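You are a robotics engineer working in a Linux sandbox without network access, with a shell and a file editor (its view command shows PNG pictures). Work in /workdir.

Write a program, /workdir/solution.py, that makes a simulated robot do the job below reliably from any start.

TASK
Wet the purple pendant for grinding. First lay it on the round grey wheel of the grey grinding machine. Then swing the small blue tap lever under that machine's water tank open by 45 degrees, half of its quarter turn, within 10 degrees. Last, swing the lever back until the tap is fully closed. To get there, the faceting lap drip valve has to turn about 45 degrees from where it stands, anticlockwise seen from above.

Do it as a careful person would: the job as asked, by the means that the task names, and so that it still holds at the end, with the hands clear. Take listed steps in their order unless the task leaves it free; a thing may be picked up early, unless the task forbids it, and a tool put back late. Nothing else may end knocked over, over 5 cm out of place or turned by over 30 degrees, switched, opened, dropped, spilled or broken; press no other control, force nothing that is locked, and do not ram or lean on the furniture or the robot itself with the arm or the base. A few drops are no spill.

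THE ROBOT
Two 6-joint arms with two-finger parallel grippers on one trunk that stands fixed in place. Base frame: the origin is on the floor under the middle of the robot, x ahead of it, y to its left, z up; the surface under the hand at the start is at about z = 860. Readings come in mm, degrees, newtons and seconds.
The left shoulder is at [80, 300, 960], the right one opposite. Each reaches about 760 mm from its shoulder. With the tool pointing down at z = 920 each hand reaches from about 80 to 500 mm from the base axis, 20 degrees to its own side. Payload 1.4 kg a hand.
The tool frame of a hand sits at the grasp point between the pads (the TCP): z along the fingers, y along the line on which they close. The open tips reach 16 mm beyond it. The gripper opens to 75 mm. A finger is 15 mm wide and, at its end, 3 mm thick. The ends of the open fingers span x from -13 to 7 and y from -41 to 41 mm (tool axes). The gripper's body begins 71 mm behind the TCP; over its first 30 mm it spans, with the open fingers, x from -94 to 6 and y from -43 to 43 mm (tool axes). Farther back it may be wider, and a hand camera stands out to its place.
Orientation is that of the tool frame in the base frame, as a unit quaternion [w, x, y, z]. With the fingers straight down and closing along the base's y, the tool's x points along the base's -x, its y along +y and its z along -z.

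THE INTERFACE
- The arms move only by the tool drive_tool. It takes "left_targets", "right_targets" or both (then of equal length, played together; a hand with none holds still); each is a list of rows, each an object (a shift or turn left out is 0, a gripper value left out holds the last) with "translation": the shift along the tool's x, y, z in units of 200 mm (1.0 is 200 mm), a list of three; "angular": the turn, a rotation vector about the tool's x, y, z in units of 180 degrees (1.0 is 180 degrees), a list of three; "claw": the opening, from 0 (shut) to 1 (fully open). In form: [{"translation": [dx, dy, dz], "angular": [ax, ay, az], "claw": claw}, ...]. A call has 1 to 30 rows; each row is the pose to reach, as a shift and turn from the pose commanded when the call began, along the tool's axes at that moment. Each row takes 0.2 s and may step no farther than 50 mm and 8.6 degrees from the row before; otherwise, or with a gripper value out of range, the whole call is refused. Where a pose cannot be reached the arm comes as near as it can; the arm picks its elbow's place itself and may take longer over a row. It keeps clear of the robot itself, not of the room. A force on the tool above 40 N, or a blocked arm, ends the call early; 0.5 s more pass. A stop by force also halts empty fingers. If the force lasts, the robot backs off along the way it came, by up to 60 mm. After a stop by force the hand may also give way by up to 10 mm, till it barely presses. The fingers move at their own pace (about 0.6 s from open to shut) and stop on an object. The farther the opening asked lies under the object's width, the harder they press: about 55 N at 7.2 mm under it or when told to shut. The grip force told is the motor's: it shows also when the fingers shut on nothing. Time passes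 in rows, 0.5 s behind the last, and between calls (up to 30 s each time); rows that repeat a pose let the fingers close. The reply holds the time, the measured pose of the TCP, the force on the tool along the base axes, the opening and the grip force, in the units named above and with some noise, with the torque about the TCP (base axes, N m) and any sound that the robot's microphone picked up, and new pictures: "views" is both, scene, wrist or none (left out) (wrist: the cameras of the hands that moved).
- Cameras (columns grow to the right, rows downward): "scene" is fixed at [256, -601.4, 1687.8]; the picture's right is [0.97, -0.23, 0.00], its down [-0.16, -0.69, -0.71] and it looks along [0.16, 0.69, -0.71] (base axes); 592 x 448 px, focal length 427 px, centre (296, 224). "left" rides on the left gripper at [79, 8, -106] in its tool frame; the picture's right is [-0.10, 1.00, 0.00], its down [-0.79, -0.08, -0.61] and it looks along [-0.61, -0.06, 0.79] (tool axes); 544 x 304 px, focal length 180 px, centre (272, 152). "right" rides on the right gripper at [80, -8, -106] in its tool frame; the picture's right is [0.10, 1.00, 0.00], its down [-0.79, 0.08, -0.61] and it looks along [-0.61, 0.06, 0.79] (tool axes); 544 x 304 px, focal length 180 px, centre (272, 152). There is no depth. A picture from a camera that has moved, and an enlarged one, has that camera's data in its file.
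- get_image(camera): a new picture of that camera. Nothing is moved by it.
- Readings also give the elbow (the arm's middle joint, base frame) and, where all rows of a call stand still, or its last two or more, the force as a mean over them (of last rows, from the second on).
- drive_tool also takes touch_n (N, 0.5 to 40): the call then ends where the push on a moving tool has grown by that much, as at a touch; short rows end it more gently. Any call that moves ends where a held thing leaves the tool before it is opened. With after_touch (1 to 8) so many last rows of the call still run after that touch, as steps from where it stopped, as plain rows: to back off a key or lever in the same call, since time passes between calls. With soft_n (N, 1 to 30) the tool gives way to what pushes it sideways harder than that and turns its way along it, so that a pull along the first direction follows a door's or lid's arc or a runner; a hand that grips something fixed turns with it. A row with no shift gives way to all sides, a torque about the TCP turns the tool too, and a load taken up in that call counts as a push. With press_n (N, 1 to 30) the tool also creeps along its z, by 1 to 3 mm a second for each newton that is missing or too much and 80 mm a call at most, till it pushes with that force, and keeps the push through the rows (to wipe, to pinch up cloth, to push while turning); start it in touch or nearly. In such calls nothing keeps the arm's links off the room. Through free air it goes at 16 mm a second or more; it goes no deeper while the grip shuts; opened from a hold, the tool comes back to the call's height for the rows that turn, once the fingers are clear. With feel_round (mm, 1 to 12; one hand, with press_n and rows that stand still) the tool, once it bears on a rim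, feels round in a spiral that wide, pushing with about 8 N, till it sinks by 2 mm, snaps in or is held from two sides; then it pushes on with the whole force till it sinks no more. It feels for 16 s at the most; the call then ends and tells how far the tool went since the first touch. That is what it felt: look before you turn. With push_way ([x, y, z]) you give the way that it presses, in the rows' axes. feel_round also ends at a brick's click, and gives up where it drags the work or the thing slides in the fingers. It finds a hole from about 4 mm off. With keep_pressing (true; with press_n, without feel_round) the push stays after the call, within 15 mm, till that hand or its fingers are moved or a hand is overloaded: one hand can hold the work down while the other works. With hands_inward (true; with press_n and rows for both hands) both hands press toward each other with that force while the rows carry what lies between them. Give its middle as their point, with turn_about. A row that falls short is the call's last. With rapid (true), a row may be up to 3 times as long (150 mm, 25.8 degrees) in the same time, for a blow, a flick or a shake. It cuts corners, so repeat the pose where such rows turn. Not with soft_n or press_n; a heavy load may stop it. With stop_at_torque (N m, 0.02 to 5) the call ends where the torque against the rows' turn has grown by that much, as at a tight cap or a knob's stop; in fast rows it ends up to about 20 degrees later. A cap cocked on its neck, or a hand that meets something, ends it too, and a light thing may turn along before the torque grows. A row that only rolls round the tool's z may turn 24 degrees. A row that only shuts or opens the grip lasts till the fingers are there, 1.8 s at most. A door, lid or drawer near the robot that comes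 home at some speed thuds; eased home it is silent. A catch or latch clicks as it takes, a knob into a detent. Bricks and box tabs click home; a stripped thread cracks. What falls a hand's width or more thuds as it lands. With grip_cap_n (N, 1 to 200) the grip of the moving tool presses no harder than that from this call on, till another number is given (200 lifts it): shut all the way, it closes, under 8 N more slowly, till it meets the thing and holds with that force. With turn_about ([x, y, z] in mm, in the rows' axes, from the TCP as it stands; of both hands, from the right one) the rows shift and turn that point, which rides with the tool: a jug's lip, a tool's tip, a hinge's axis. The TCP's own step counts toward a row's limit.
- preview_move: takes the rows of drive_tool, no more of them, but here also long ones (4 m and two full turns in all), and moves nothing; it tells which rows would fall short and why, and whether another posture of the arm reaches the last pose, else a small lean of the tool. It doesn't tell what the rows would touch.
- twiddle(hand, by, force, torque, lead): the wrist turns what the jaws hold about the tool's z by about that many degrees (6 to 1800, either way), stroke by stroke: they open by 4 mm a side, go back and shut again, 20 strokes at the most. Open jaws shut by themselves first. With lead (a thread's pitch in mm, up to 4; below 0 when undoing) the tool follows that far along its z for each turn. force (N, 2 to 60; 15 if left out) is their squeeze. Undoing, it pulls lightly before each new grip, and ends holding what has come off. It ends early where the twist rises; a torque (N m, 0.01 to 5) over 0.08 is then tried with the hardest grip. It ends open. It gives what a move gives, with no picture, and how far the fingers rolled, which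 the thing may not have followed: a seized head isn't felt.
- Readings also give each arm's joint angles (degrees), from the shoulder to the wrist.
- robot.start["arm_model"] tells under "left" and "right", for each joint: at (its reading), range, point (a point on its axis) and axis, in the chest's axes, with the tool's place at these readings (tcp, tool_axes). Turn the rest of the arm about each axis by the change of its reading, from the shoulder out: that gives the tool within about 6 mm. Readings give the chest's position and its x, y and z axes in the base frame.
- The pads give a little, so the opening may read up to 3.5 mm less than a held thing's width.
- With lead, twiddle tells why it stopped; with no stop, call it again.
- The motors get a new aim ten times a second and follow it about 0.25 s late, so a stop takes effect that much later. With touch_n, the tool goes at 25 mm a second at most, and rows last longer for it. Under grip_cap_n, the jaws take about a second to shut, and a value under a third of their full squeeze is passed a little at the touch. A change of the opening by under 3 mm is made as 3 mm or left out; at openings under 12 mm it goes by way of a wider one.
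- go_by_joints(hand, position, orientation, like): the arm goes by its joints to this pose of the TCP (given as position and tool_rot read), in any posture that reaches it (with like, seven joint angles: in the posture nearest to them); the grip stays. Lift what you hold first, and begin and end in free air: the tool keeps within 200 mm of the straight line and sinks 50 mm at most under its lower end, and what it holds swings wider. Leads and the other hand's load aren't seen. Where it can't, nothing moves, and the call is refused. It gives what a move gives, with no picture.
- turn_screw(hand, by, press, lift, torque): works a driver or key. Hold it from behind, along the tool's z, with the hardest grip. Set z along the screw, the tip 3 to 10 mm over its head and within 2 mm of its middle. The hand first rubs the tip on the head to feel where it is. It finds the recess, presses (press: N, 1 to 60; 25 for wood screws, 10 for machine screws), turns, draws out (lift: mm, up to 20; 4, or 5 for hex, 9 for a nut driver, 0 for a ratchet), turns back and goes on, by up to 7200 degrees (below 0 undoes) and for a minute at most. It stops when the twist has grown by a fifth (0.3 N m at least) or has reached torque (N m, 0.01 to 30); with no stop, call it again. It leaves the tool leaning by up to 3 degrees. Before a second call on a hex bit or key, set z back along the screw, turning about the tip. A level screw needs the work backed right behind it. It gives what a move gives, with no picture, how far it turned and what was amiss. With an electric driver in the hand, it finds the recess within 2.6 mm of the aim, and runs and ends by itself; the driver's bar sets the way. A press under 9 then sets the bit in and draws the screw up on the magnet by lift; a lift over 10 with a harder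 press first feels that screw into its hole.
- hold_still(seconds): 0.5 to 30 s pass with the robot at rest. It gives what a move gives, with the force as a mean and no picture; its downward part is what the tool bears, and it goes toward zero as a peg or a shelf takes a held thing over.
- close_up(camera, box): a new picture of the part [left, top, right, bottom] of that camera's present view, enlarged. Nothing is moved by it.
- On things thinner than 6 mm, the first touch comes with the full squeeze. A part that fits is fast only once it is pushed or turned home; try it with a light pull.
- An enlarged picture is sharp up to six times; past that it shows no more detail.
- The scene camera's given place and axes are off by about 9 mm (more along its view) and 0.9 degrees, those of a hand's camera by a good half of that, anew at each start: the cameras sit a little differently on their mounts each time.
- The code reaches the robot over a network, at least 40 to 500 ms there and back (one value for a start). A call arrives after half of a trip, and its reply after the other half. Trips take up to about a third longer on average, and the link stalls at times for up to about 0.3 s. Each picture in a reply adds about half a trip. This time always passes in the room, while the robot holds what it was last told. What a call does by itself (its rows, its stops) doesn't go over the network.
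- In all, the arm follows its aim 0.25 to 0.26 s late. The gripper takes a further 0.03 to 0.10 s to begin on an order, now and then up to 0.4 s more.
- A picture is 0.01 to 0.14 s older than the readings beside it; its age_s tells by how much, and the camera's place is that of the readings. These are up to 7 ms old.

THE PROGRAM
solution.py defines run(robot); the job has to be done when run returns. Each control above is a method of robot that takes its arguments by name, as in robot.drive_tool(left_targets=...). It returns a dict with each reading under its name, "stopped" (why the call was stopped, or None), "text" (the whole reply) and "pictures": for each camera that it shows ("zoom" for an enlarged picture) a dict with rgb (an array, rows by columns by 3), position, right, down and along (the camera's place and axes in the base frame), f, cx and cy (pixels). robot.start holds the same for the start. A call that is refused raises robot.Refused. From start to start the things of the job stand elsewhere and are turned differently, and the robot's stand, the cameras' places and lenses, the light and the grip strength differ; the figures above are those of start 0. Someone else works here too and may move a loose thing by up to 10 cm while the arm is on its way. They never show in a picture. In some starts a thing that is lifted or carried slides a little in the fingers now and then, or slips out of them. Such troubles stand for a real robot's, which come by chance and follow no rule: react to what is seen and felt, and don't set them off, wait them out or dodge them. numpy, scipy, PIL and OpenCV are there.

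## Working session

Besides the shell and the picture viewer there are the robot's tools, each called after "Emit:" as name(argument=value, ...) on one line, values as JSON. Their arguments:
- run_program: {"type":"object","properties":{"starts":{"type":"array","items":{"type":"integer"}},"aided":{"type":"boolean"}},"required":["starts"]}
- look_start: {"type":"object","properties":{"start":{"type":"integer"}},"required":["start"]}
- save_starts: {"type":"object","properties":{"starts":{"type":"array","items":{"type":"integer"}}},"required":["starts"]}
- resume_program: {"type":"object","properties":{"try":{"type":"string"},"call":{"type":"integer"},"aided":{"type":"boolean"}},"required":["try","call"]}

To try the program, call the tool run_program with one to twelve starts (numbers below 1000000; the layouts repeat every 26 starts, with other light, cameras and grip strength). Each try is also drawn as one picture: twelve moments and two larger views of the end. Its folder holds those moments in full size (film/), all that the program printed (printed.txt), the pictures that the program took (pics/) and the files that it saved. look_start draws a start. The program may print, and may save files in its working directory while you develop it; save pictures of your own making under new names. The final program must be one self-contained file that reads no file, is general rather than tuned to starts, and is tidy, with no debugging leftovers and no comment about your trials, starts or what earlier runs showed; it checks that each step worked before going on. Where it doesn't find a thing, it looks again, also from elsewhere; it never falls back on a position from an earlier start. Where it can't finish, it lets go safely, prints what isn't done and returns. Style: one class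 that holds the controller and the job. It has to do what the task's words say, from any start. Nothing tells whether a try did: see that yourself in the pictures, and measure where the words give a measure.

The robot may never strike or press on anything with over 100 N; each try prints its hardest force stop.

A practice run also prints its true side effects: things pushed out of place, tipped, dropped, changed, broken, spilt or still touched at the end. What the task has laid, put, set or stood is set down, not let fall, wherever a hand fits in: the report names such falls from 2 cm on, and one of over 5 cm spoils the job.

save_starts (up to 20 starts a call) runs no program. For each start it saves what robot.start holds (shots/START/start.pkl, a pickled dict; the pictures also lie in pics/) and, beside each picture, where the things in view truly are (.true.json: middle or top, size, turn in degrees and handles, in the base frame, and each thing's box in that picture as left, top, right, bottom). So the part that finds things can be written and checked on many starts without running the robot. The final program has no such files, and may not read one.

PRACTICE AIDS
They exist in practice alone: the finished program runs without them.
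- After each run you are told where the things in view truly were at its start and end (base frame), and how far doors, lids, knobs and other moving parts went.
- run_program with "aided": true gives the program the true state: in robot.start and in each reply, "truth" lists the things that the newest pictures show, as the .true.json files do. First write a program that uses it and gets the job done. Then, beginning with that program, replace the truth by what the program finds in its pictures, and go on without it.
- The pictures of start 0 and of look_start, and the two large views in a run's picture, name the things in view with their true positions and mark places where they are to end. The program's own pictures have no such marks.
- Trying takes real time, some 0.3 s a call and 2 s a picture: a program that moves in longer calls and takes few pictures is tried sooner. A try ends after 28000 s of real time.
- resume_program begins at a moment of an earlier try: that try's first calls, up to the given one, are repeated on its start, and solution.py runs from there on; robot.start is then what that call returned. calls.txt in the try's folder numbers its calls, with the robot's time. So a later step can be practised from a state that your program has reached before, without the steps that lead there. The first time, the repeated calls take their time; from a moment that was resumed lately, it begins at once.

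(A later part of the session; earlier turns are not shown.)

```bash
cd /workdir && ls && wc -l core.py job.py dev.py && cat mk.sh && cat core.py
```

```text
a.png
b.png
core.py
dev.py
ex.py
geo.py
job.py
kin.py
m0.png
m1.png
m2.png
m3.png
m4.png
mk.sh
mont.py
ov.py
pics
runs
shots
showlog.py
solution.py
start0
t1.py
t2.py
t3.py
t4.py
t5.py
t6.py
t7.py
t8.py
t9.py
tab.py
  310 core.py
  510 job.py
   57 dev.py
  877 total
#!/bin/bash
# mk.sh [final] ; hook.py optional
cd /workdir
if [ "$1" = final ]; then cat core.py job.py > solution.py; else
{ cat core.py job.py; echo; echo "DEV_TRACE=[n for n in 'survey find_pendant plan_pick plan_laying close_in pick_up lay_down lies_on_wheel plan_push measure_lever measure_pendant swing_lever face_tap let_go'.split() if hasattr(PendantJob,n)]"; echo "def DEV_HOOK(job): pass"; [ -n "$1" ] && cat $1; cat dev.py; } > solution.py; fi
python3 -c "import solution"
"""Wet the purple pendant: lay it on the lap's wheel, open the drip tap half way, close it again.

The scene camera gives the rough layout. Everything that has to be exact is steered by the hand's camera, which is
first calibrated on the fingers: the outlines of pendant, wheel and lever give their poses relative to the fingertips.
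Lengths are in mm, angles in degrees.
"""
import itertools

import cv2
import numpy as np
from scipy.ndimage import map_coordinates
from scipy.spatial.transform import Rotation

UP = np.array([0.0, 0.0, 1.0])
SIDE = {"left": 1, "right": -1}

# Heights.
BENCH_Z = 860.0
DECK_Z = BENCH_Z + 70
WHEEL_Z = BENCH_Z + 97
STICK_Z = BENCH_Z + 116
TRAVEL_Z = BENCH_Z + 160

# The machine, in its own frame: origin on the wheel's axis, x towards its back, y to the left.
WHEEL_RADIUS = 84.5
PAN_RADIUS = 108.0
LEVER_AT = np.array([65.0, 75.0, BENCH_Z + 188])
LID_AT = np.array([110.0, 105.0, BENCH_Z + 289])
LEVER_SIZE = np.array([10.0, 40.0, 20.0])
# Upright blocks with rounded corners: middle x, y, half sizes x, y, corner radius, bottom, top.
DECK = (-30, 0, 170, 140, 0, BENCH_Z, DECK_Z)
MACHINE_BLOCKS = (
    DECK,
    (0, 0, 0, 0, PAN_RADIUS, DECK_Z, WHEEL_Z),          # splash pan
    (-180, 110, 15, 10, 0, DECK_Z, DECK_Z + 32),        # power switch
    (-172, -95, 15, 33, 0, DECK_Z, DECK_Z + 22),        # display
    (110, 105, 0, 0, 33, DECK_Z, LID_AT[2]),            # tank and its post
    (55, 62, 0, 0, 35, WHEEL_Z + 53, LEVER_AT[2] + 10),  # pipe and lever
)

PENDANT_RADIUS = 20.0
PENDANT_HALF_HEIGHT = 7.0

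# Hue from, hue to, least saturation.
PURPLE = (250, 335, 0.33)
BLUE = (212, 246, 0.38)
RED = (345, 370, 0.6)

# The hand, in its tool frame.
TIP = np.array([7.0, 0.0, 16.0])  # corner of the fingertips on the camera's side
FINGER_EDGE = np.array([[8.0, 18.5, -40], [6.8, 7.6, -11.4], [7, 2.7, 16], [7, 0, 16], [-4.5, 0, 16], [-30.6, 0.9, -12]])
FULL_GAP = 75.0

PICK_TILT = 45.0     # of the fingers from straight down; any flatter and the camera nears the bench
PICK_GAP = 62.0
LAY_RADIUS = 35.0    # from the wheel's axis: just clear of its nut
PUSH_RADIUS = 14.0   # from the lever's pivot
OPEN_ANGLE = 45.0


def rotation(vector):
    return Rotation.from_rotvec(vector, degrees=True).as_matrix()


def rotation_vector(matrix):
    return Rotation.from_matrix(matrix).as_rotvec(degrees=True)


def yawed(angle):
    return rotation(UP * angle)


def heading(vector):
    return np.degrees(np.arctan2(vector[1], vector[0]))


def wrapped(angle, period=360.0):
    return (angle + period / 2) % period - period / 2


def levelled(normal):
    """The smallest rotation that takes the vertical to this normal."""
    return rotation(np.degrees(np.cross(UP, normal)) / np.sinc(np.arccos(np.clip(normal[2], -1, 1)) / np.pi))


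def attitude(azimuth, tilt, roll=0.0):
    """Tool axes for fingers that lean from straight down towards the azimuth; roll 90 puts the camera on the left."""
    return yawed(azimuth) @ rotation([0, -tilt, 0]) @ np.diag([-1.0, 1.0, -1.0]) @ yawed(roll)


def ring(radius, count, z=0.0):
    angles = np.arange(count) * 2 * np.pi / count
    return np.column_stack([radius * np.cos(angles), radius * np.sin(angles), np.full(count, z)])


def grid(*axes):
    return np.array(list(itertools.product(*axes)), float)


def rounded_box(size, radius):
    rays = grid(*[(0, 0.5, 1)] * 3)
    rays = rays[rays.max(1) == 1]
    corner = size / 2 - radius + radius * rays / np.linalg.norm(rays, axis=1)[:, None]
    return np.vstack([corner * signs for signs in grid(*[(1, -1)] * 3)])


def hand_envelope(gap):
    """Points on the fingers, the gripper's body and the camera with its stalk."""
    parts = [grid(np.linspace(back, 8, 5), np.array([-1, 1]) * (gap / 2 + thickness), [z])
             for z, back, thickness in ((16, -5, 3), (0, -18, 6), (-12, -30, 8), (-30, -45, 15), (-45, -62, 21),
                                        (-58, -78, 27), (-71, -94, 27))]
    parts.append(grid(np.linspace(-94, 6, 6), np.linspace(-43, 43, 5), (-85, -100)))
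    parts += [ring(35, 10, z) + [-43, 0, 0] for z in range(-120, -241, -30)]
    parts.append(grid(np.linspace(0, 70, 6), (-12, 12), (-120,)))
    parts.append(grid((76, 100), (-19, 0, 19), (-106, -130)))
    return np.vstack(parts)


def block_distance(points, block):
    x, y, half_x, half_y, radius, bottom, top = block
    over = np.abs(points[:, :2] - [x, y]) - [half_x, half_y]
    flat = np.linalg.norm(np.maximum(over, 0), axis=1) + np.minimum(over.max(1), 0) - radius
    tall = np.maximum(points[:, 2] - top, bottom - points[:, 2])
    return np.hypot(np.maximum(flat, 0), np.maximum(tall, 0)) + np.minimum(np.maximum(flat, tall), 0)


PENDANT_SHAPE = np.vstack([ring(PENDANT_RADIUS, 8), ring(12, 8, PENDANT_HALF_HEIGHT), ring(12, 8, -PENDANT_HALF_HEIGHT)])
LEVER_SHAPE = rounded_box(LEVER_SIZE, 3.0)


def camera_axes(picture):
    return np.column_stack([picture["right"], picture["down"], picture["along"]])


def depth_of(picture, points):
    return (points - picture["position"]) @ picture["along"]


def project(picture, points):
    local = (points - picture["position"]) @ camera_axes(picture)
    return picture["f"] * local[..., :2] / np.maximum(local[..., 2:], 1.0) + [picture["cx"], picture["cy"]]


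def ray_through(picture, pixel):
    """The line of sight, scaled to one unit of depth."""
    return camera_axes(picture) @ np.append((pixel - np.array([picture["cx"], picture["cy"]])) / picture["f"], 1.0)


def at_height(picture, pixel, z):
    ray = ray_through(picture, pixel)
    return picture["position"] + ray * (z - picture["position"][2]) / min(ray[2], -1e-3)


def sample(plane, pixels):
    return map_coordinates(plane, [pixels[..., 1] - 0.5, pixels[..., 0] - 0.5], order=1, mode="nearest")


def log_brightness(picture, blur=1.0):
    return np.log(cv2.GaussianBlur(picture["rgb"].astype(np.float32).mean(2), (0, 0), blur) + 10)


def blobs(picture, colour, least_area=6):
    """Patches of a colour as (area, middle pixel, mask), the largest first."""
    smooth = cv2.GaussianBlur(picture["rgb"].astype(np.float32) / 255, (0, 0), 0.7)
    hue, saturation, value = cv2.split(cv2.cvtColor(smooth, cv2.COLOR_RGB2HSV))
    mask = ((hue - colour[0]) % 360 < colour[1] - colour[0]) & (saturation > colour[2]) & (value > 0.07)
    count, labels, stats, middles = cv2.connectedComponentsWithStats(mask.astype(np.uint8))
    order = sorted(range(1, count), key=lambda k: -stats[k, 4])[:40]
    return [(stats[k, 4], middles[k] + 0.5, labels == k) for k in order if stats[k, 4] >= least_area]


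def nearest_sides(pixels, corners):
    """For each pixel the nearest side of the corners' convex hull: its two ends, its normal and the distance out."""
    first = cv2.convexHull(corners.astype(np.float32), returnPoints=False)[:, 0]
    second = np.roll(first, -1)
    sides = corners[second] - corners[first]
    normals = sides[:, ::-1] * [1, -1] / (np.linalg.norm(sides, axis=1)[:, None] + 1e-9)
    distances = pixels @ normals.T - (normals * corners[first]).sum(1)
    k = distances.argmax(1)
    return first[k], second[k], normals[k], distances.max(1)


def convex_outline(picture, mask):
    """Exact edge pixels of a mask, without the dents that things in front of it leave and the picture's border."""
    contours = cv2.findContours(mask.astype(np.uint8), cv2.RETR_EXTERNAL, cv2.CHAIN_APPROX_NONE)[0]
    pixels = np.vstack(contours)[:, 0] + 0.5
    _, _, normals, distances = nearest_sides(pixels, pixels)
    keep = (distances > -2) & (pixels > 3).all(1) & (pixels < np.array(mask.shape[::-1]) - 3).all(1)
    pixels, normals = pixels[keep], normals[keep]
    steps = np.arange(-3.5, 3.6, 0.5)
    probes = pixels[:, None] + steps[:, None] * normals[:, None]
    change = sum(np.diff(sample(picture["rgb"][..., k].astype(float), probes)) ** 2 for k in range(3)) ** 2 + 1e-9
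    return pixels + normals * (change @ (steps[1:] - 0.25) / change.sum(1))[:, None]


def refine_pose(picture, match, centre, turn, spread, scales):
    """Robust Gauss-Newton fit of a pose to edge pixels, held to its start by the spread (3 shifts, 3 turns).

    match(centre, turn, scale) pairs model points with the pixels seen for them and the edge's normals there.
    Returns the pose and the remaining distance of each pair in pixels.
    """
    total, stiffness = np.zeros(6), np.asarray(spread, float) ** -2
    for scale in scales:
        points, seen, normals = match(centre, turn, scale)
        pixels = project(picture, points)
        misses = ((seen - pixels) * normals).sum(1)
        slopes = ((project(picture, points[:, None] + np.eye(3) * 0.01) - pixels[:, None]) * normals[:, None]).sum(2) * 100
        jacobian = np.hstack([slopes, np.radians(np.cross(points - centre, slopes))])
        weighted = jacobian.T * (1 + (misses / scale) ** 2) ** -2 * 150 / (len(misses) + 20) / scale
        step = np.linalg.solve(weighted @ jacobian + np.diag(stiffness), weighted @ misses - stiffness * total)
        total += step
        centre, turn = centre + step[:3], rotation(step[3:]) @ turn
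    return centre, turn, misses


def fit_solid(picture, mask, shape, depth, turns, spread):
    """Pose of a convex solid from its outline, tried from several turns; also the share of its outline that fits."""
    seen = convex_outline(picture, mask)
    if len(seen) < 30:
        return None

    def match(centre, turn, _):
        points = centre + shape @ turn.T
        corners = project(picture, points)
        first, second, normals, _ = nearest_sides(seen, corners)
        sides = corners[second] - corners[first]
        share = np.clip(((seen - corners[first]) * sides).sum(1) / ((sides ** 2).sum(1) + 1e-9), 0, 1)[:, None]
        return points[first] * (1 - share) + points[second] * share, seen, normals

    start = picture["position"] + depth * ray_through(picture, (seen.min(0) + seen.max(0)) / 2)
    scales = np.maximum(np.geomspace(6 * picture["f"] / depth, 0.5, 24), 1.5)
    fits = []
    for turn in turns:
        centre, turn, misses = refine_pose(picture, match, start, turn, spread, scales)
        hull = cv2.convexHull(project(picture, centre + shape @ turn.T).astype(np.float32))
        fits.append((centre, turn, 1.1 * np.sum(1 / (1 + (misses / 1.5) ** 4)) / cv2.arcLength(hull, True)))
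    return max(fits, key=lambda fit: fit[2])


def fit_edges(picture, points, tangents, centre, turn, shifts, spread):
    """Pose of a thing from edges that are brighter on their left in the picture; also the share of them found.

    The shifts are tried first, then the best of them is refined.
    """
    brightness = log_brightness(picture)

    def placed(centre, turn):
        world = centre + points @ turn.T
        pixels = project(picture, world)
        along = project(picture, world + tangents @ turn.T * 0.1) - pixels
        return world, pixels, along[:, ::-1] * [1, -1] / np.linalg.norm(along, axis=1)[:, None]

    def match(centre, turn, scale):
        world, pixels, normals = placed(centre, turn)
        steps = np.linspace(-2, 2, 25) * (scale + 1)
        probes = pixels[:, None] + steps[:, None] * normals[:, None]
        rises = np.diff(np.exp(sample(brightness, probes)))
        near = np.abs(np.arange(24) - rises.argmax(1)[:, None]) <= 4
        weights = np.maximum(rises, 0) ** 2 * near + 1e-9
        seen = pixels + normals * (weights @ (steps[1:] + steps[:-1]) / 2 / weights.sum(1))[:, None]
        found = sample(brightness, seen + 2.5 * normals) - sample(brightness, seen - 2.5 * normals) > 0.12
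        found &= (pixels > 3).all(1) & (pixels < np.array(brightness.shape[::-1]) - 3).all(1)
        return world[found], seen[found], normals[found]

    world, _, normals = placed(centre, turn)
    tried = project(picture, world[::2] + shifts[:, None])
    contrast = sample(brightness, tried + 5 * normals[::2]) - sample(brightness, tried - 5 * normals[::2])
    centre = centre + shifts[np.clip(contrast, -0.2, 0.4).mean(1).argmax()]
    centre, turn, misses = refine_pose(picture, match, centre, turn, spread, (6, 5, 4, 3, 3, 2, 2, 1.5, 1.5, 1.5))
    return centre, turn, np.sum(np.abs(misses) < 1.5) / len(points)


def fit_wheel(picture, guess, reach, spread):
    """Middle and axes of the wheel's top, which is lighter than the pan round it, within reach of the guess."""
    steps = np.linspace(-reach, reach, 21)
    shifts = grid(steps, steps, steps[::3]) @ camera_axes(picture).T
    points = ring(WHEEL_RADIUS, 160)
    return fit_edges(picture, points, np.cross(UP, points) / WHEEL_RADIUS, guess, np.eye(3), shifts, spread)


def fit_fingers(picture, position, axes, gap):
    """Where the open fingers, which are darker than what lies behind them, appear to be."""
    points, tangents = [], []
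    for side in (1, -1):
        edge = (FINGER_EDGE + [0, gap / 2, 0]) * [1, side, 1]
        for start, end, count in zip(edge, edge[1:], (14, 18, 3, 5, 14)):
            points += list(start + np.linspace(0.2, 0.8, count)[:, None] * (end - start))
            tangents += [side * (start - end) / np.linalg.norm(end - start)] * count
    steps = np.arange(-12, 12.1, 1.0)
    shifts = grid(steps, steps, np.arange(-20, 21, 2.5)) @ camera_axes(picture).T
    return fit_edges(picture, np.array(points), np.array(tangents), position, axes, shifts, (20, 20, 20, 0.3, 0.3, 0.3))


def spot_machine(picture):
    """Rough place of the wheel and yaw of the machine: a blue lever with a light disc in a dark ring beside it."""
    brightness = log_brightness(picture, 0.7)
    best = (0.15, None)
    for area, pixel, _ in blobs(picture, BLUE):
        lever = at_height(picture, pixel, LEVER_AT[2])
        if not 100 < area * (depth_of(picture, lever) / picture["f"]) ** 2 < 1500 or np.hypot(*lever[:2]) > 1200:
            continue
        for yaw, stretch in grid(range(0, 360, 3), (0.88, 0.94, 1.0, 1.06, 1.12)):
            wheel = np.append((lever - stretch * yawed(yaw) @ LEVER_AT)[:2], WHEEL_Z)
            disc, pan = (sample(brightness, project(picture, wheel + ring(r, 36))) for r in (74, 96))
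            lid = sample(brightness, project(picture, lever + yawed(yaw) @ (LID_AT - LEVER_AT) + ring(15, 6)))
            score = np.clip(disc - pan, -0.3, 0.5).mean() - 0.3 * np.abs(disc - np.median(disc)).mean()
            score -= 0.15 * (np.median(lid) > np.median(disc))
            if score > best[0]:
                best = (score, (wheel, yaw))
    return best[1]
```

```bash
cd /workdir && cat job.py && cat dev.py
```

```text
class PendantJob:
    """Arm control, looking, and the three steps of the job."""

    def __init__(self, robot):
        self.robot = robot
        self.state = robot.start
        self.eyes = {}                # hand: its camera's place and axes in the tool frame, as calibrated
        self.scene_lift = 0.0         # correction of the scene camera's height
        self.parked = set()
        self.wheel = None             # middle of the wheel's top, as the scene camera has it
        self.yaw = None               # of the machine
        self.sticks = []
        self.holder = None            # the hand that holds the pendant
        self.rest = None              # a pose in which that hand can set it down
        self.undone = ["lay the pendant on the wheel", "open the tap by 45 degrees", "close the tap"]

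    # Arms

    def pose(self, hand):
        w, x, y, z = self.state[f"{hand}_tool_rot"]
        return np.array(self.state[f"{hand}_position"]), Rotation.from_quat([x, y, z, w]).as_matrix()

    def gap(self, hand):
        return self.state[f"{hand}_finger_gap"]

    def force(self, hand):
        return np.array(self.state[f"{hand}_force"])

    def shoulder(self, hand):
        return np.add(self.robot.start["arm_model"][hand]["point"][0], self.robot.start["chest position"])

    def can_reach(self, hand, position, axes):
        """Whether the arm gets to this pose with its elbow still bent and no joint near its end."""
        model = self.robot.start["arm_model"][hand]
        used = [k for k, (low, high) in enumerate(model["range"]) if high > low]
        zero, ranges, points, directions = (np.array(model[key])[used] for key in ("at", "range", "point", "axis"))
        low, high = ranges[:, 0] + [5, 5, 22, 5, 5, 5], ranges[:, 1] - 5
        target = position - self.robot.start["chest position"]
        angles = np.array([zero[0], 40, 70, 20, 90, 0])
        for _ in range(40):
            turn, shift, pivots, spins = np.eye(3), np.zeros(3), [], []
            for point, direction, step in zip(points, directions, rotation(directions * (angles - zero)[:, None])):
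                pivots.append(turn @ point + shift)
                spins.append(turn @ direction)
                shift, turn = shift + turn @ (point - step @ point), turn @ step
            tool = turn @ model["tcp"] + shift
            error = np.append(target - tool, 200 * np.radians(rotation_vector(axes @ model["tool_axes"] @ turn.T)))
            if np.linalg.norm(error) < 1:
                return True
            jacobian = np.hstack([np.cross(spins, tool - pivots), 200 * np.array(spins)])
            step = np.degrees(np.linalg.solve(jacobian @ jacobian.T + 30 * np.eye(6), jacobian @ error))
            angles = np.clip(angles + step * min(1, 25 / np.abs(step).max()), low, high)
        return False

    def move(self, hand, position, axes=None, gap=None, pace=30.0):
        """Go in a straight line, easing in and out. Returns why the robot stopped early, or None."""
        here, now = self.pose(hand)
        shift = now.T @ (position - here)
        turn = np.zeros(3) if axes is None else rotation_vector(now.T @ axes)
        count = int(np.clip(np.ceil(max(np.linalg.norm(shift) / pace, np.linalg.norm(turn) / 5.3)), 1, 29))
        shares = (1 - np.cos(np.pi * np.append(np.arange(1, count + 1), count) / count)) / 2
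        rows = [{"translation": (shift * share / 200).tolist(), "angular": (turn * share / 180).tolist()}
                for share in shares]
        if gap is not None:
            rows[0]["claw"] = gap / FULL_GAP
        self.parked.discard(hand)
        self.state = self.robot.drive_tool(**{f"{hand}_targets": rows})
        return self.state["stopped"]

    def settle(self, hand, position, axes=None, within=1.5, pace=15.0):
        """Move, then make up for what sag and friction leave over."""
        stopped = self.move(hand, position, axes, pace=pace)
        for _ in range(3):
            if stopped or np.linalg.norm(position - self.pose(hand)[0]) < within:
                break
            stopped = self.move(hand, position)
        return stopped

    def set_gap(self, hand, gap):
        row = {"claw": gap / FULL_GAP}
        self.state = self.robot.drive_tool(**{f"{hand}_targets": [row] * 4})

    def rise(self, hand, z=TRAVEL_Z, pace=30.0):
        here = self.pose(hand)[0]
        return self.move(hand, np.append(here[:2], z), pace=pace) if here[2] < z - 10 else None

    def park(self, hand, swing=35.0):
        """Fold the arm back, out of the way of the other one and of the scene camera."""
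        azimuth = SIDE[hand] * swing
        place = np.append((self.shoulder(hand) + yawed(azimuth) @ [290, 0, 0])[:2], TRAVEL_Z + 20)
        self.rise(hand)
        self.move(hand, place, attitude(azimuth, PICK_TILT))
        self.parked.add(hand)

    def clearance(self, position, axes, gap, floor):
        """Least distance of the hand from all that is known to stand higher than the floor it works on."""
        points = (position + hand_envelope(gap) @ axes.T - self.wheel * [1, 1, 0]) @ yawed(self.yaw)
        sticks = [(*((stick - self.wheel) @ yawed(self.yaw))[:2], 0, 0, 15, BENCH_Z, STICK_Z) for stick in self.sticks]
        return min(block_distance(points, block).min() for block in [*MACHINE_BLOCKS, *sticks] if block[-1] > floor + 3)

    # Cameras

    def corrected(self, camera, picture):
        if camera == "scene":
            return {**picture, "position": picture["position"] + UP * self.scene_lift}
        position, axes = self.pose(camera)
        place, view = self.eyes[camera]
        return {**picture, "position": position + axes @ place, **dict(zip(("right", "down", "along"), (axes @ view).T))}

    def whole_view(self, camera):
        return self.corrected(camera, self.robot.get_image(camera=camera)["pictures"][camera])

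    def close_view(self, camera, point, radius):
        """A picture enlarged so that it just shows this radius round the point."""
        view = self.corrected(camera, self.robot.start["pictures"][camera])
        size = np.array(view["rgb"].shape[1::-1])
        half = size / 2 * np.clip(2 * radius * view["f"] / max(depth_of(view, point), 1) / size[1], 1 / 6, 1)
        middle = np.clip(project(view, point), half, size - half)
        box = np.round([*(middle - half), *(middle + half)]).astype(int).tolist()
        return self.corrected(camera, self.robot.close_up(camera=camera, box=box)["pictures"]["zoom"])

    def calibrate(self, hand):
        """Find out where the hand's camera sits relative to the fingers, trying several backgrounds."""
        if hand in self.eyes:
            return
        height, width = self.robot.start["pictures"][hand]["rgb"].shape[:2]
        box = [width // 2 - 90, height // 2 - 50, width // 2 + 90, height // 2 + 50]
        home, axes = self.pose(hand)
        fits = []
        for swing, nod in ((0, 0), (0, 15), (0, -15), (15, 8), (-15, -25)):
            if fits:
                self.move(hand, home, yawed(swing) @ axes @ rotation([0, nod, 0]))
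            picture = self.robot.close_up(camera=hand, box=box)["pictures"]["zoom"]
            position, turn, share = fit_fingers(picture, *self.pose(hand), self.gap(hand))
            fits.append((share, turn.T @ (picture["position"] - position), turn.T @ camera_axes(picture)))
            if share > 0.88:
                break
        share, *eye = max(fits, key=lambda fit: fit[0])
        if share < 0.55:
            raise RuntimeError(f"the {hand} camera doesn't show its fingers clearly")
        self.eyes[hand] = eye

    def measure(self, camera, colour, shape, guess, turns, spread, radius=34.0):
        """Pose of a coloured solid that lies near the guess, or None if its outline isn't seen well enough."""
        for _ in range(2):
            picture = self.close_view(camera, guess, radius)
            depth = max(depth_of(picture, guess), 60)
            patches = blobs(picture, colour, 40 * (picture["f"] / depth) ** 2)[:2]
            fits = [fit_solid(picture, mask, shape, depth, turns, spread) for _, _, mask in patches]
            fits = [fit for fit in fits if fit and abs(depth_of(picture, fit[0]) - depth) < 30 + 0.25 * depth]
            if not fits:
                return None
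            guess, turn, share = max(fits, key=lambda fit: fit[2])
            if share > 0.8 or np.linalg.norm(project(picture, guess) - np.array(picture["rgb"].shape[1::-1]) / 2) < 40:
                break
        return (guess, turn) if share > 0.4 else None

    def measure_pendant(self, camera, guess, turn=None, lean=6.0):
        turns = [yawed(yaw) for yaw in (0, 15, 30)] if turn is None else [turn]
        if camera == "scene":
            return self.measure(camera, PURPLE, PENDANT_SHAPE, guess, turns, (30, 30, 5, lean, lean, 30))
        return self.measure(camera, PURPLE, PENDANT_SHAPE, guess, turns, (40, 40, 40, lean, lean, 30))

    def floor_under(self, point):
        local = (point - self.wheel) @ yawed(self.yaw)
        if np.hypot(*local[:2]) < PAN_RADIUS:
            return WHEEL_Z
        return DECK_Z if (np.abs(local[:2] - DECK[:2]) < DECK[2:4]).all() else BENCH_Z

    def spot_pendant(self, picture):
        """Rough place of the largest purple patch that is within reach and not too big for the pendant."""
        for area, pixel, _ in blobs(picture, PURPLE, 12):
            for floor in (WHEEL_Z, DECK_Z, BENCH_Z):
                place = at_height(picture, pixel, floor + PENDANT_HALF_HEIGHT)
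                if self.floor_under(place) >= floor:
                    break
            size = area * (depth_of(picture, place) / picture["f"]) ** 2
            if 80 < size < 2600 and place[0] > 0 and min(np.linalg.norm(place - self.shoulder(hand)) for hand in SIDE) < 750:
                return place
        return None

    def note_sticks(self, picture):
        """Note the dop sticks, which would topple at a touch, by their red and blue wax tips."""
        for area, pixel, _ in blobs(picture, RED) + blobs(picture, BLUE):
            tip = at_height(picture, pixel, STICK_Z - 8)
            fresh = all(np.linalg.norm(tip - stick) > 12 for stick in self.sticks)
            small = 40 < area * (depth_of(picture, tip) / picture["f"]) ** 2 < 450
            if fresh and small and self.floor_under(tip) == BENCH_Z and np.linalg.norm(tip - self.wheel) < 500:
                self.sticks.append(tip)

    def scene_views(self):
        """Pictures of the scene, with the arms moved to other places in between."""
        yield self.whole_view("scene")
        for swing in (35.0, 0.0, 60.0):
            for hand in SIDE:
                self.park(hand, swing)
            yield self.whole_view("scene")

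    def survey(self):
        """Lift the hands off the bench and find the machine and what stands round it."""
        for hand in SIDE:
            here, axes = self.pose(hand)
            self.rise(hand, BENCH_Z + 115)
            self.move(hand, np.append(here[:2], TRAVEL_Z + 20), attitude(heading(-axes[:, 0]), PICK_TILT))
        self.park("right")
        for picture in self.scene_views():
            spotted = spot_machine(picture)
            if not spotted:
                continue
            wheel, yaw = spotted
            wheel, _, share = fit_wheel(self.close_view("scene", wheel, 115), wheel, 20, (30, 30, 10, 0.7, 0.7, 0.7))
            lever = self.measure("scene", BLUE, LEVER_SHAPE, wheel + yawed(yaw) @ (LEVER_AT - UP * WHEEL_Z), [yawed(yaw)],
                                 (20, 20, 0.5, 0.5, 0.5, 20))
            if share > 0.6 and lever:
                self.scene_lift = WHEEL_Z - wheel[2]
                self.wheel = wheel + UP * self.scene_lift
                self.yaw = wrapped(heading(lever[0] - wheel) - heading(LEVER_AT))
                self.note_sticks(self.corrected("scene", self.robot.start["pictures"]["scene"]))
                return
        raise RuntimeError("the grinding machine isn't in view")

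    def find_pendant(self):
        """Place and yaw of the pendant by the scene camera or, failing that, by a hand's."""
        for picture in self.scene_views():
            self.note_sticks(picture)
            place = self.spot_pendant(picture)
            found = None if place is None else self.measure_pendant("scene", place, lean=1.0)
            if found:
                return found[0], heading(found[1][:, 0])
        for hand in SIDE:
            self.make_ready(hand)
            for azimuth in SIDE[hand] * np.array([-35, 10]):
                place = np.append((self.shoulder(hand) + yawed(azimuth) @ [320, 0, 0])[:2], TRAVEL_Z + 60)
                self.move(hand, place, attitude(azimuth, 25))
                found = self.sight_pendant(hand)
                if found:
                    return found[0], heading(found[1][:, 0])
        raise RuntimeError("the purple pendant isn't in view")

    def sight_pendant(self, hand):
        place = self.spot_pendant(self.whole_view(hand))
        return None if place is None else self.measure_pendant(hand, place)

    def make_ready(self, hand):
        for other in SIDE:
            if other != hand and other not in self.parked:
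                self.park(other)
        self.rise(hand)
        if self.gap(hand) < FULL_GAP - 2:
            self.set_gap(hand, FULL_GAP)
        self.calibrate(hand)

    # The pendant

    def plan_laying(self, hand, wheel, level):
        """Azimuth and tilt for setting the pendant down: as steep as the reach allows, the camera clear of the machine."""
        radial = heading(wheel - self.shoulder(hand))
        options = []
        for swing in (0, -10, 10, -20, 20):
            for tilt in np.arange(PICK_TILT, 63, 2.5):
                axes = attitude(radial + swing, tilt)
                offset = yawed(radial + swing) @ [-LAY_RADIUS, 0, 0] - axes @ TIP
                if self.can_reach(hand, wheel + level @ offset + UP * 25, level @ axes):
                    room = self.clearance(self.wheel + offset, axes, 55, DECK_Z)
                    camera = self.wheel + offset + axes @ [88, 0, -118]
                    room = min(room + 15, camera[2] - 15 - DECK_Z, self.camera_room(camera))
                    options.append((min(room, 15) - 0.4 * tilt - 0.1 * abs(swing), radial + swing, tilt))
                    break
        return max(options)[1:] if options else None

    def camera_room(self, camera):
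        local = (camera - self.wheel * [1, 1, 0]) @ yawed(self.yaw)
        return min(block_distance(local[None], block)[0] for block in MACHINE_BLOCKS) - 20

    def plan_pick(self, place, yaw):
        """Hand, azimuth and tilt that take the pendant by two flat sides with the most room round the hand."""
        floor = self.floor_under(place)
        options = []
        for hand in SIDE:
            if not self.plan_laying(hand, self.wheel, np.eye(3)):
                continue
            radial = heading(place - self.shoulder(hand))
            for step in range(32):
                azimuth = yaw + 22.5 + step * 11.25
                swing, skew = abs(wrapped(azimuth - radial)), abs(wrapped(step * 11.25, 45))
                for tilt in np.arange(PICK_TILT, 49 if floor == BENCH_Z else 59, 3) if swing < 50 else ():
                    axes = attitude(azimuth, tilt)
                    path = [place + yawed(azimuth) @ [-back, 0, up - PENDANT_HALF_HEIGHT] - axes @ TIP
                            for back, up in ((0, 0), (4, 20), (25, 55), (45, 95))]
                    if self.can_reach(hand, path[0], axes) and self.can_reach(hand, path[2], axes):
                        room = min(self.clearance(position, axes, PICK_GAP, floor) for position in path)
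                        merit = min(room, 30) + min(room, 10) - 0.25 * swing - 0.7 * skew + 5 * SIDE[hand]
                        options.append((merit, hand, wrapped(azimuth), tilt))
                        break
        if not options:
            raise RuntimeError("no hand reaches both the pendant and the wheel")
        return max(options)[1:]

    def close_in(self, hand, place, azimuth, tilt):
        """Bring the open fingers down round the pendant, looking on the way. False if it is lost or was moved."""
        axes = attitude(azimuth, tilt)
        for back in (90, 70, 50, 30):
            hover = np.append((place + yawed(azimuth) @ [-back, 0, 0])[:2], TRAVEL_Z)
            if self.can_reach(hand, hover, axes):
                break
        self.move(hand, hover, axes, PICK_GAP)
        again = self.spot_pendant(self.whole_view("scene"))
        if again is not None and np.linalg.norm((again - place)[:2]) > 20:
            return False
        found = self.sight_pendant(hand)
        if not found or np.linalg.norm(found[0] - place) > 75:
            return False
        for back, up, slack in ((25, 55, 30), (4, 22, 15), (0, 5, 8), (0, -0.5, 6)):
            centre, turn = found
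            level = levelled(turn[:, 2])
            skew = wrapped(heading((level.T @ turn)[:, 0]) + 22.5 - azimuth, 45)
            bearing = azimuth + (skew if abs(skew) < 9 else 0)
            axes = level @ attitude(bearing, tilt)
            if up < 10:
                axes = self.pose(hand)[1]
            tip = centre + level @ yawed(bearing) @ [-back, 0, up - PENDANT_HALF_HEIGHT]
            if self.settle(hand, tip - axes @ TIP, axes, within=1.0 + max(up, 0) / 8):
                return False
            found = self.measure_pendant(hand, centre, turn)
            if not found or np.linalg.norm(found[0] - centre) > slack:
                return False
        return True

    def holds(self, hand):
        return 1.4 * PENDANT_RADIUS < self.gap(hand) < 2.2 * PENDANT_RADIUS

    def pick_up(self):
        """One attempt to get the pendant into a hand."""
        place, yaw = self.find_pendant()
        hand, azimuth, tilt = self.plan_pick(place, yaw)
        self.make_ready(hand)
        if self.close_in(hand, place, azimuth, tilt):
            self.rest = self.pose(hand)
            self.set_gap(hand, 0)
            if self.holds(hand):
                self.holder = hand
                if not self.move(hand, self.pose(hand)[0] + UP * 25, pace=10) and self.holds(hand):
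                    return True
        self.let_go()
        self.rise(hand)
        return False

    def let_go(self):
        """Set the pendant back where it was taken, if a hand still has it, and open that hand."""
        hand, self.holder = self.holder, None
        if hand is None:
            return
        if self.holds(hand):
            position, axes = self.rest
            if np.linalg.norm((position - self.pose(hand)[0])[:2]) > 15:
                self.rise(hand)
                self.move(hand, np.append(position[:2], TRAVEL_Z), axes, pace=20)
            self.settle(hand, position, axes, within=2.5)
        self.set_gap(hand, PICK_GAP)
        self.rise(hand)

    def lay_down(self):
        """Carry the pendant to the wheel and set it down there. False if it slipped or doesn't lie on the wheel."""
        hand = self.holder
        wheel, level, reach = self.wheel, np.eye(3), 45
        azimuth, tilt = self.plan_laying(hand, wheel, level)
        axes = attitude(azimuth, tilt)
        front = np.append((wheel + yawed(azimuth) @ [-170, 0, 0])[:2], TRAVEL_Z + 10)
        if self.rise(hand, pace=20) or self.move(hand, front, axes, pace=20):
            return False
        held = (TIP + attitude(0, PICK_TILT).T @ UP * PENDANT_HALF_HEIGHT, self.rest[1].T @ yawed(heading(-self.rest[1][:, 0]) + 22.5))
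        for up in (28, 8, -1):
            if not self.holds(hand):
                return False
            if up > 0:
                wheel, turn, share = fit_wheel(self.close_view(hand, wheel, 75), wheel, reach, (40, 40, 40, 5, 5, 0.1))
                if share < 0.4:
                    raise RuntimeError("the hand's camera doesn't show the wheel clearly")
                level, reach = levelled(turn[:, 2]), 15
            position, now = self.pose(hand)
            found = self.measure_pendant(hand, position + now @ held[0], now @ held[1], lean=20.0)
            if found:
                held = (now.T @ (found[0] - position), now.T @ found[1])
            if up > 10:
                azimuth, tilt = self.plan_laying(hand, wheel, level) or (azimuth, tilt)
            axes = level @ attitude(azimuth, tilt) if up > 0 else now
            lowest = (np.vstack([held[0] + PENDANT_SHAPE @ held[1].T, TIP]) - held[0]) @ axes.T @ level[:, 2]
            centre = wheel + level @ yawed(azimuth) @ [-LAY_RADIUS, 0, up - lowest.min()]
            if self.settle(hand, centre - axes @ held[0], axes, within=1.2 + max(up, 0) / 8):
                return False
        self.holder = None
        self.set_gap(hand, PICK_GAP)
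        self.move(hand, self.pose(hand)[0] + level @ yawed(azimuth) @ [-20, 0, 45], pace=15)
        self.move(hand, front, pace=20)
        return self.lies_on_wheel(hand, wheel)

    def lies_on_wheel(self, hand, wheel):
        wheel, turn, share = fit_wheel(self.close_view(hand, wheel, 75), wheel, 30, (40, 40, 40, 5, 5, 0.1))
        found = self.sight_pendant(hand)
        if share < 0.4 or not found:
            return False
        local = (found[0] - wheel) @ turn
        return np.hypot(*local[:2]) < WHEEL_RADIUS - 15 and abs(local[2] - PENDANT_HALF_HEIGHT) < 5

    def lay_pendant(self):
        for _ in range(8):
            if self.pick_up() and self.lay_down():
                return
            self.let_go()
        raise RuntimeError("the pendant didn't get onto the wheel")

    # The tap

    def plan_push(self, lever):
        """Hand and tool axes for pushing the lever: the fingers a little from the left, their camera beside them."""
        for tilt in range(66, 88, 3):
            for hand in SIDE:
                for swing in (-15, -20, -10):
                    axes = attitude(self.yaw + swing, tilt, 90)
                    if self.can_reach(hand, lever + yawed(self.yaw) @ [25, -10, 10] - axes @ TIP, axes):
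                        return hand, axes
        raise RuntimeError("no hand reaches the tap lever")

    def measure_lever(self, hand):
        """Update the lever's pivot and angle from the hand's camera."""
        for radius in (32.0, 70.0):
            turns = [self.tap_axes @ yawed(self.angle + more) for more in (0, -15, 15)]
            found = self.measure(hand, BLUE, LEVER_SHAPE, self.pivot, turns, (40, 40, 40, 2, 2, 30), radius)
            if found:
                self.pivot = found[0]
                self.angle = wrapped(heading(self.tap_axes.T @ found[1][:, 0]), 180)
                return found[1]
        raise RuntimeError("the hand's camera doesn't show the tap lever")

    def tip_to(self, hand, local, **options):
        """Take the fingertips to a point given in the frame of the closed lever."""
        position = self.pivot + self.tap_axes @ local - self.pose(hand)[1] @ TIP
        if self.settle(hand, position, **options):
            raise RuntimeError("the hand met something at the tap")

    def tip_at_tap(self, hand):
        position, axes = self.pose(hand)
        return self.tap_axes.T @ (position + axes @ TIP - self.pivot)

    def face_tap(self):
        """Bring the shut fingers in front of the lever and take its present angle as closed."""
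        self.pivot = self.wheel + yawed(self.yaw) @ (LEVER_AT - UP * WHEEL_Z)
        self.tap_axes, self.angle = yawed(self.yaw), 0.0
        hand, axes = self.plan_push(self.pivot)
        self.make_ready(hand)
        self.move(hand, self.pivot + self.tap_axes @ [-210, 25, 30], axes, 0.0)
        self.move(hand, self.pivot + self.tap_axes @ [-120, 0, 15], axes)
        for local in ([-45, -PUSH_RADIUS, 5], [-20, -PUSH_RADIUS, 1]):
            self.tap_axes, self.angle = self.measure_lever(hand), 0.0
            self.tip_to(hand, np.array(local))
        self.tap_axes, self.angle = self.measure_lever(hand), 0.0
        return hand

    def swing_lever(self, hand, goal, within):
        """Push the end of the lever that turns it towards the goal, in short steps that the camera checks."""
        way = np.sign(goal - self.angle)

        def contact(angle, off=0.0):
            return yawed(angle) @ [-LEVER_SIZE[0] / 2 - off, -way * PUSH_RADIUS, 1.0]

        start = contact(self.angle, 7)
        self.tip_to(hand, np.append(min(start[0] - 5, -15), start[1:]))
        self.measure_lever(hand)
        self.tip_to(hand, contact(self.angle, 3), within=1.0)
        self.measure_lever(hand)
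        for _ in range(30):
            left = way * (goal - self.angle)
            if left < within:
                break
            normal = yawed(self.angle)[:, 0]
            aside = contact(self.angle) - self.tip_at_tap(hand)
            ahead = max(aside @ normal - 1.0, 0) + np.clip(0.7 * PUSH_RADIUS * np.radians(left), 0.8, 3.0)
            shift = 0.6 * (aside - normal * (aside @ normal)) + normal * ahead
            if self.move(hand, self.pose(hand)[0] + self.tap_axes @ shift):
                break
            self.measure_lever(hand)
        self.tip_to(hand, contact(self.angle, 6), within=2.0)
        self.tip_to(hand, np.append(-32, self.tip_at_tap(hand)[1:]), within=3.0)
        self.measure_lever(hand)

    def work_tap(self):
        hand = self.face_tap()
        self.swing_lever(hand, OPEN_ANGLE, 2.5)
        self.undone.pop(0)
        self.state = self.robot.hold_still(seconds=2.0)
        self.swing_lever(hand, 0.0, 1.0)
        self.undone.pop(0)
        self.tip_to(hand, np.array([-200, 25, 30]), within=10, pace=30)
        self.park(hand, 0.0)

    def run(self):
        try:
            self.survey()
            self.lay_pendant()
            self.undone.pop(0)
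            self.work_tap()
        except (RuntimeError, self.robot.Refused) as trouble:
            print(f"Stopped: {trouble}. Not done: {'; '.join(self.undone)}.")
            self.let_go()


def run(robot):
    PendantJob(robot).run()


import pickle, traceback, sys
np.set_printoptions(suppress=True, precision=1, linewidth=200)
LOG = []; TXT = []
def say(*a): TXT.append(' '.join(str(x) for x in a))
def _fmt(r):
    if isinstance(r, tuple): return '(' + ', '.join(_fmt(x) for x in r) + ')'
    if isinstance(r, np.ndarray) and r.shape == (3, 3): return 'R' + str(Rotation.from_matrix(r).as_euler('xyz', degrees=True))
    if isinstance(r, (float, np.floating)): return '%.2f' % r
    return str(r)
def _wrapf(name):
    f = globals()[name]
    def g(*a, **k):
        r = f(*a, **k); say('      ', name, 'pic', len(LOG) - 1, _fmt(r)); return r
    globals()[name] = g
for _n in ('fit_solid', 'fit_wheel', 'fit_fingers', 'spot_machine'): _wrapf(_n)
class Spy:
    def __init__(s, robot): s.r = robot; s.start = robot.start; s.Refused = robot.Refused; s.n = 0; s.job = None; s.truth = {}
    def __getattr__(s, name):
        f = getattr(s.r, name)
        def g(**k):
            r = f(**k); s.n += 1
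            for t in r.get('truth') or []:
                if 'valve' in t['name']: s.truth['valve'] = t['now']
            for c, p in (r.get('pictures') or {}).items():
                cam = k.get('camera', c)
                q = s.job.corrected(cam, p) if cam == 'scene' or cam in s.job.eyes else p
                LOG.append(dict(tag=f'{cam} c{s.n}', pic={**q, 'rgb': None}, call=s.n, cam=cam, truth=r.get('truth'), state={a: b for a, b in s.job.state.items() if a not in ('pictures', 'truth', 'arm_model')}))
            if name == 'drive_tool':
                h = 'left' if 'left_targets' in k else 'right'
                extra = [l for l in r['text'].split('\n') if not l.startswith(('left_', 'right_', 'chest', 'time_s', 'left joints', 'right joints', 'truth'))]
                say('  c%d t%.1f' % (s.n, r['time_s']), h[0], 'd', np.array(k[h + '_targets'][-1].get('translation', [0, 0, 0.])) @ s.job.pose(h)[1].T * 200, 'at', np.array(r[h + '_position']), 'F', r[h + '_force'], 'gap', r[h + '_finger_gap'], 'el', r[h + '_joint angles'][3], r['stopped'] or '', extra or '')
            return r
        return g
def _wrapm(name):
    f = getattr(PendantJob, name)
    def g(self, *a, **k):
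        r = f(self, *a, **k)
        more = ''
        if name == 'measure_lever': more = 'angle %.1f true %s tip %s' % (self.angle, self.robot.truth.get('valve'), self.tip_at_tap(a[0])); r0 = None
        elif name == 'measure_pendant' and r and a[0] != 'scene':
            p, R = self.pose(a[0]); more = 'centre-tip %s' % ((r[0] - p - R @ TIP) @ levelled(r[1][:, 2]) @ yawed(heading(-R[:, 0]))); r0 = None
        elif name == 'survey': more = '%s yaw %.1f lift %.1f sticks %s' % (self.wheel, self.yaw, self.scene_lift, self.sticks); r0 = None
        else: r0 = r
        say('#', name, _fmt(r0) if r0 is not None else '', more); return r
    setattr(PendantJob, name, g)
for _n in DEV_TRACE: _wrapm(_n)
def run(robot):
    spy = Spy(robot); job = PendantJob(spy); spy.job = job
    try:
        DEV_HOOK(job)
        job.run()
    except Exception:
        traceback.print_exc(file=sys.stdout)
    finally:
        open('dev.txt', 'w').write('\n'.join(TXT) + '\n'); pickle.dump(LOG, open('log.pkl', 'wb'))
```

```bash
cd /workdir && ./mk.sh && ls runs
```

```text
002_start1
004_start11
004_start18
004_start23
004_start4
005_start20
```

Emit:
run_program(starts=[20], aided=true)

```text
start 20: the program ran to its end; ended at 72 s after 56 calls; force stops 0; side effects: none; picture: runs/006_start20/film.png
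truly, at the start (base frame, mm): dull pendant middle [383.0, 77.0, 867.0], turned -120.0 degrees; faceting lap wheel middle [660.0, 160.0, 947.0], turned to 0.0 degrees (shut 0.0, open 360.0); faceting lap drip valve middle [725.0, 235.0, 1045.0], turned to 0.0 degrees (shut 0.0, open 90.0); dull pendant middle [410.0, 372.0, 867.0], turned 90.0 degrees; bead drill power switch middle [488.0, -420.0, 926.0], turned to -28.0 degrees (shut -28.0, open 28.0); faceting lap power switch middle [478.0, 270.0, 946.0], turned to -28.0 degrees (shut -28.0, open 28.0); dull pendant middle [505.0, 372.0, 867.0], turned 90.0 degrees; dop stick middle [410.0, -65.0, 918.0], turned 90.0 degrees; dull pendant middle [505.0, 432.0, 867.0], turned 90.0 degrees; dop stick middle [505.0, -65.0, 918.0], turned 90.0 degrees; machine bench second drawer middle [457.0, 100.0, 755.0], slid to 0.0 (shut 0.0, open 320.0); drill bits tin middle [742.0, -305.0, 887.0], turned -78.0 degrees; coolant bottle middle [644.0, 405.0, 921.0], turned -90.0 degrees; coolant cap middle [644.0, 405.0, 978.0], turned -90.0 degrees; fine grit tin middle [742.0, 385.0, 887.0], turned -112.0 degrees
truly, at the end (base frame, mm): dull pendant middle [383.0, 77.0, 867.0], turned -120.0 degrees; faceting lap wheel middle [660.0, 160.0, 947.0], turned to 0.0 degrees (shut 0.0, open 360.0); faceting lap drip valve middle [725.0, 235.0, 1045.0], turned to 0.0 degrees (shut 0.0, open 90.0); bead drill power switch middle [488.0, -420.0, 926.0], turned to -28.0 degrees (shut -28.0, open 28.0); faceting lap power switch middle [478.0, 270.0, 946.0], turned to -28.0 degrees (shut -28.0, open 28.0); dop stick middle [410.0, -65.0, 918.0], turned 90.0 degrees; dop stick middle [505.0, -65.0, 918.0], turned 90.0 degrees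; dull pendant middle [410.0, 372.0, 867.0], turned 90.0 degrees; machine bench second drawer middle [457.0, 100.0, 755.0], slid to 0.0 (shut 0.0, open 320.0); shell disc middle [410.0, -695.0, 863.0], turned 90.0 degrees; dull pendant middle [505.0, 372.0, 867.0], turned 90.0 degrees; bead drill lever middle [584.0, -573.0, 1193.0], turned to -0.0 degrees (shut 0.0, open 60.0); shell disc middle [505.0, -695.0, 863.0], turned 90.0 degrees; shell disc middle [410.0, -755.0, 863.0], turned 90.0 degrees; dull pendant middle [505.0, 432.0, 867.0], turned 90.0 degrees; coolant cap middle [644.0, 405.0, 978.0], turned -90.0 degrees
truly, parts that move: faceting lap wheel turns from 0 (shut) to 360 (open) degrees: 0 at the start, 0 to 0 on the way, 0 at the end; faceting lap drip valve turns from 0 (shut) to 90 (open) degrees: 0 at the start, 0 to 0 on the way, 0 at the end; bead drill power switch turns from -28 (shut) to 28 (open) degrees: -28 at the start, -28 to -28 on the way, -28 at the end; faceting lap power switch turns from -28 (shut) to 28 (open) degrees: -28 at the start, -28 to -28 on the way, -28 at the end; machine bench second drawer slides from 0 (shut) to 320 (open) mm: 0 at the start, 0 to 0 on the way, 0 at the end; bead drill lever turns from 0 (shut) to 60 (open) degrees: -0 at the start, -0 to -0 on the way, -0 at the end
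Stopped: the pendant didn't get onto the wheel. Not done: lay the pendant on the wheel; open the tap by 45 degrees; close the tap.
```

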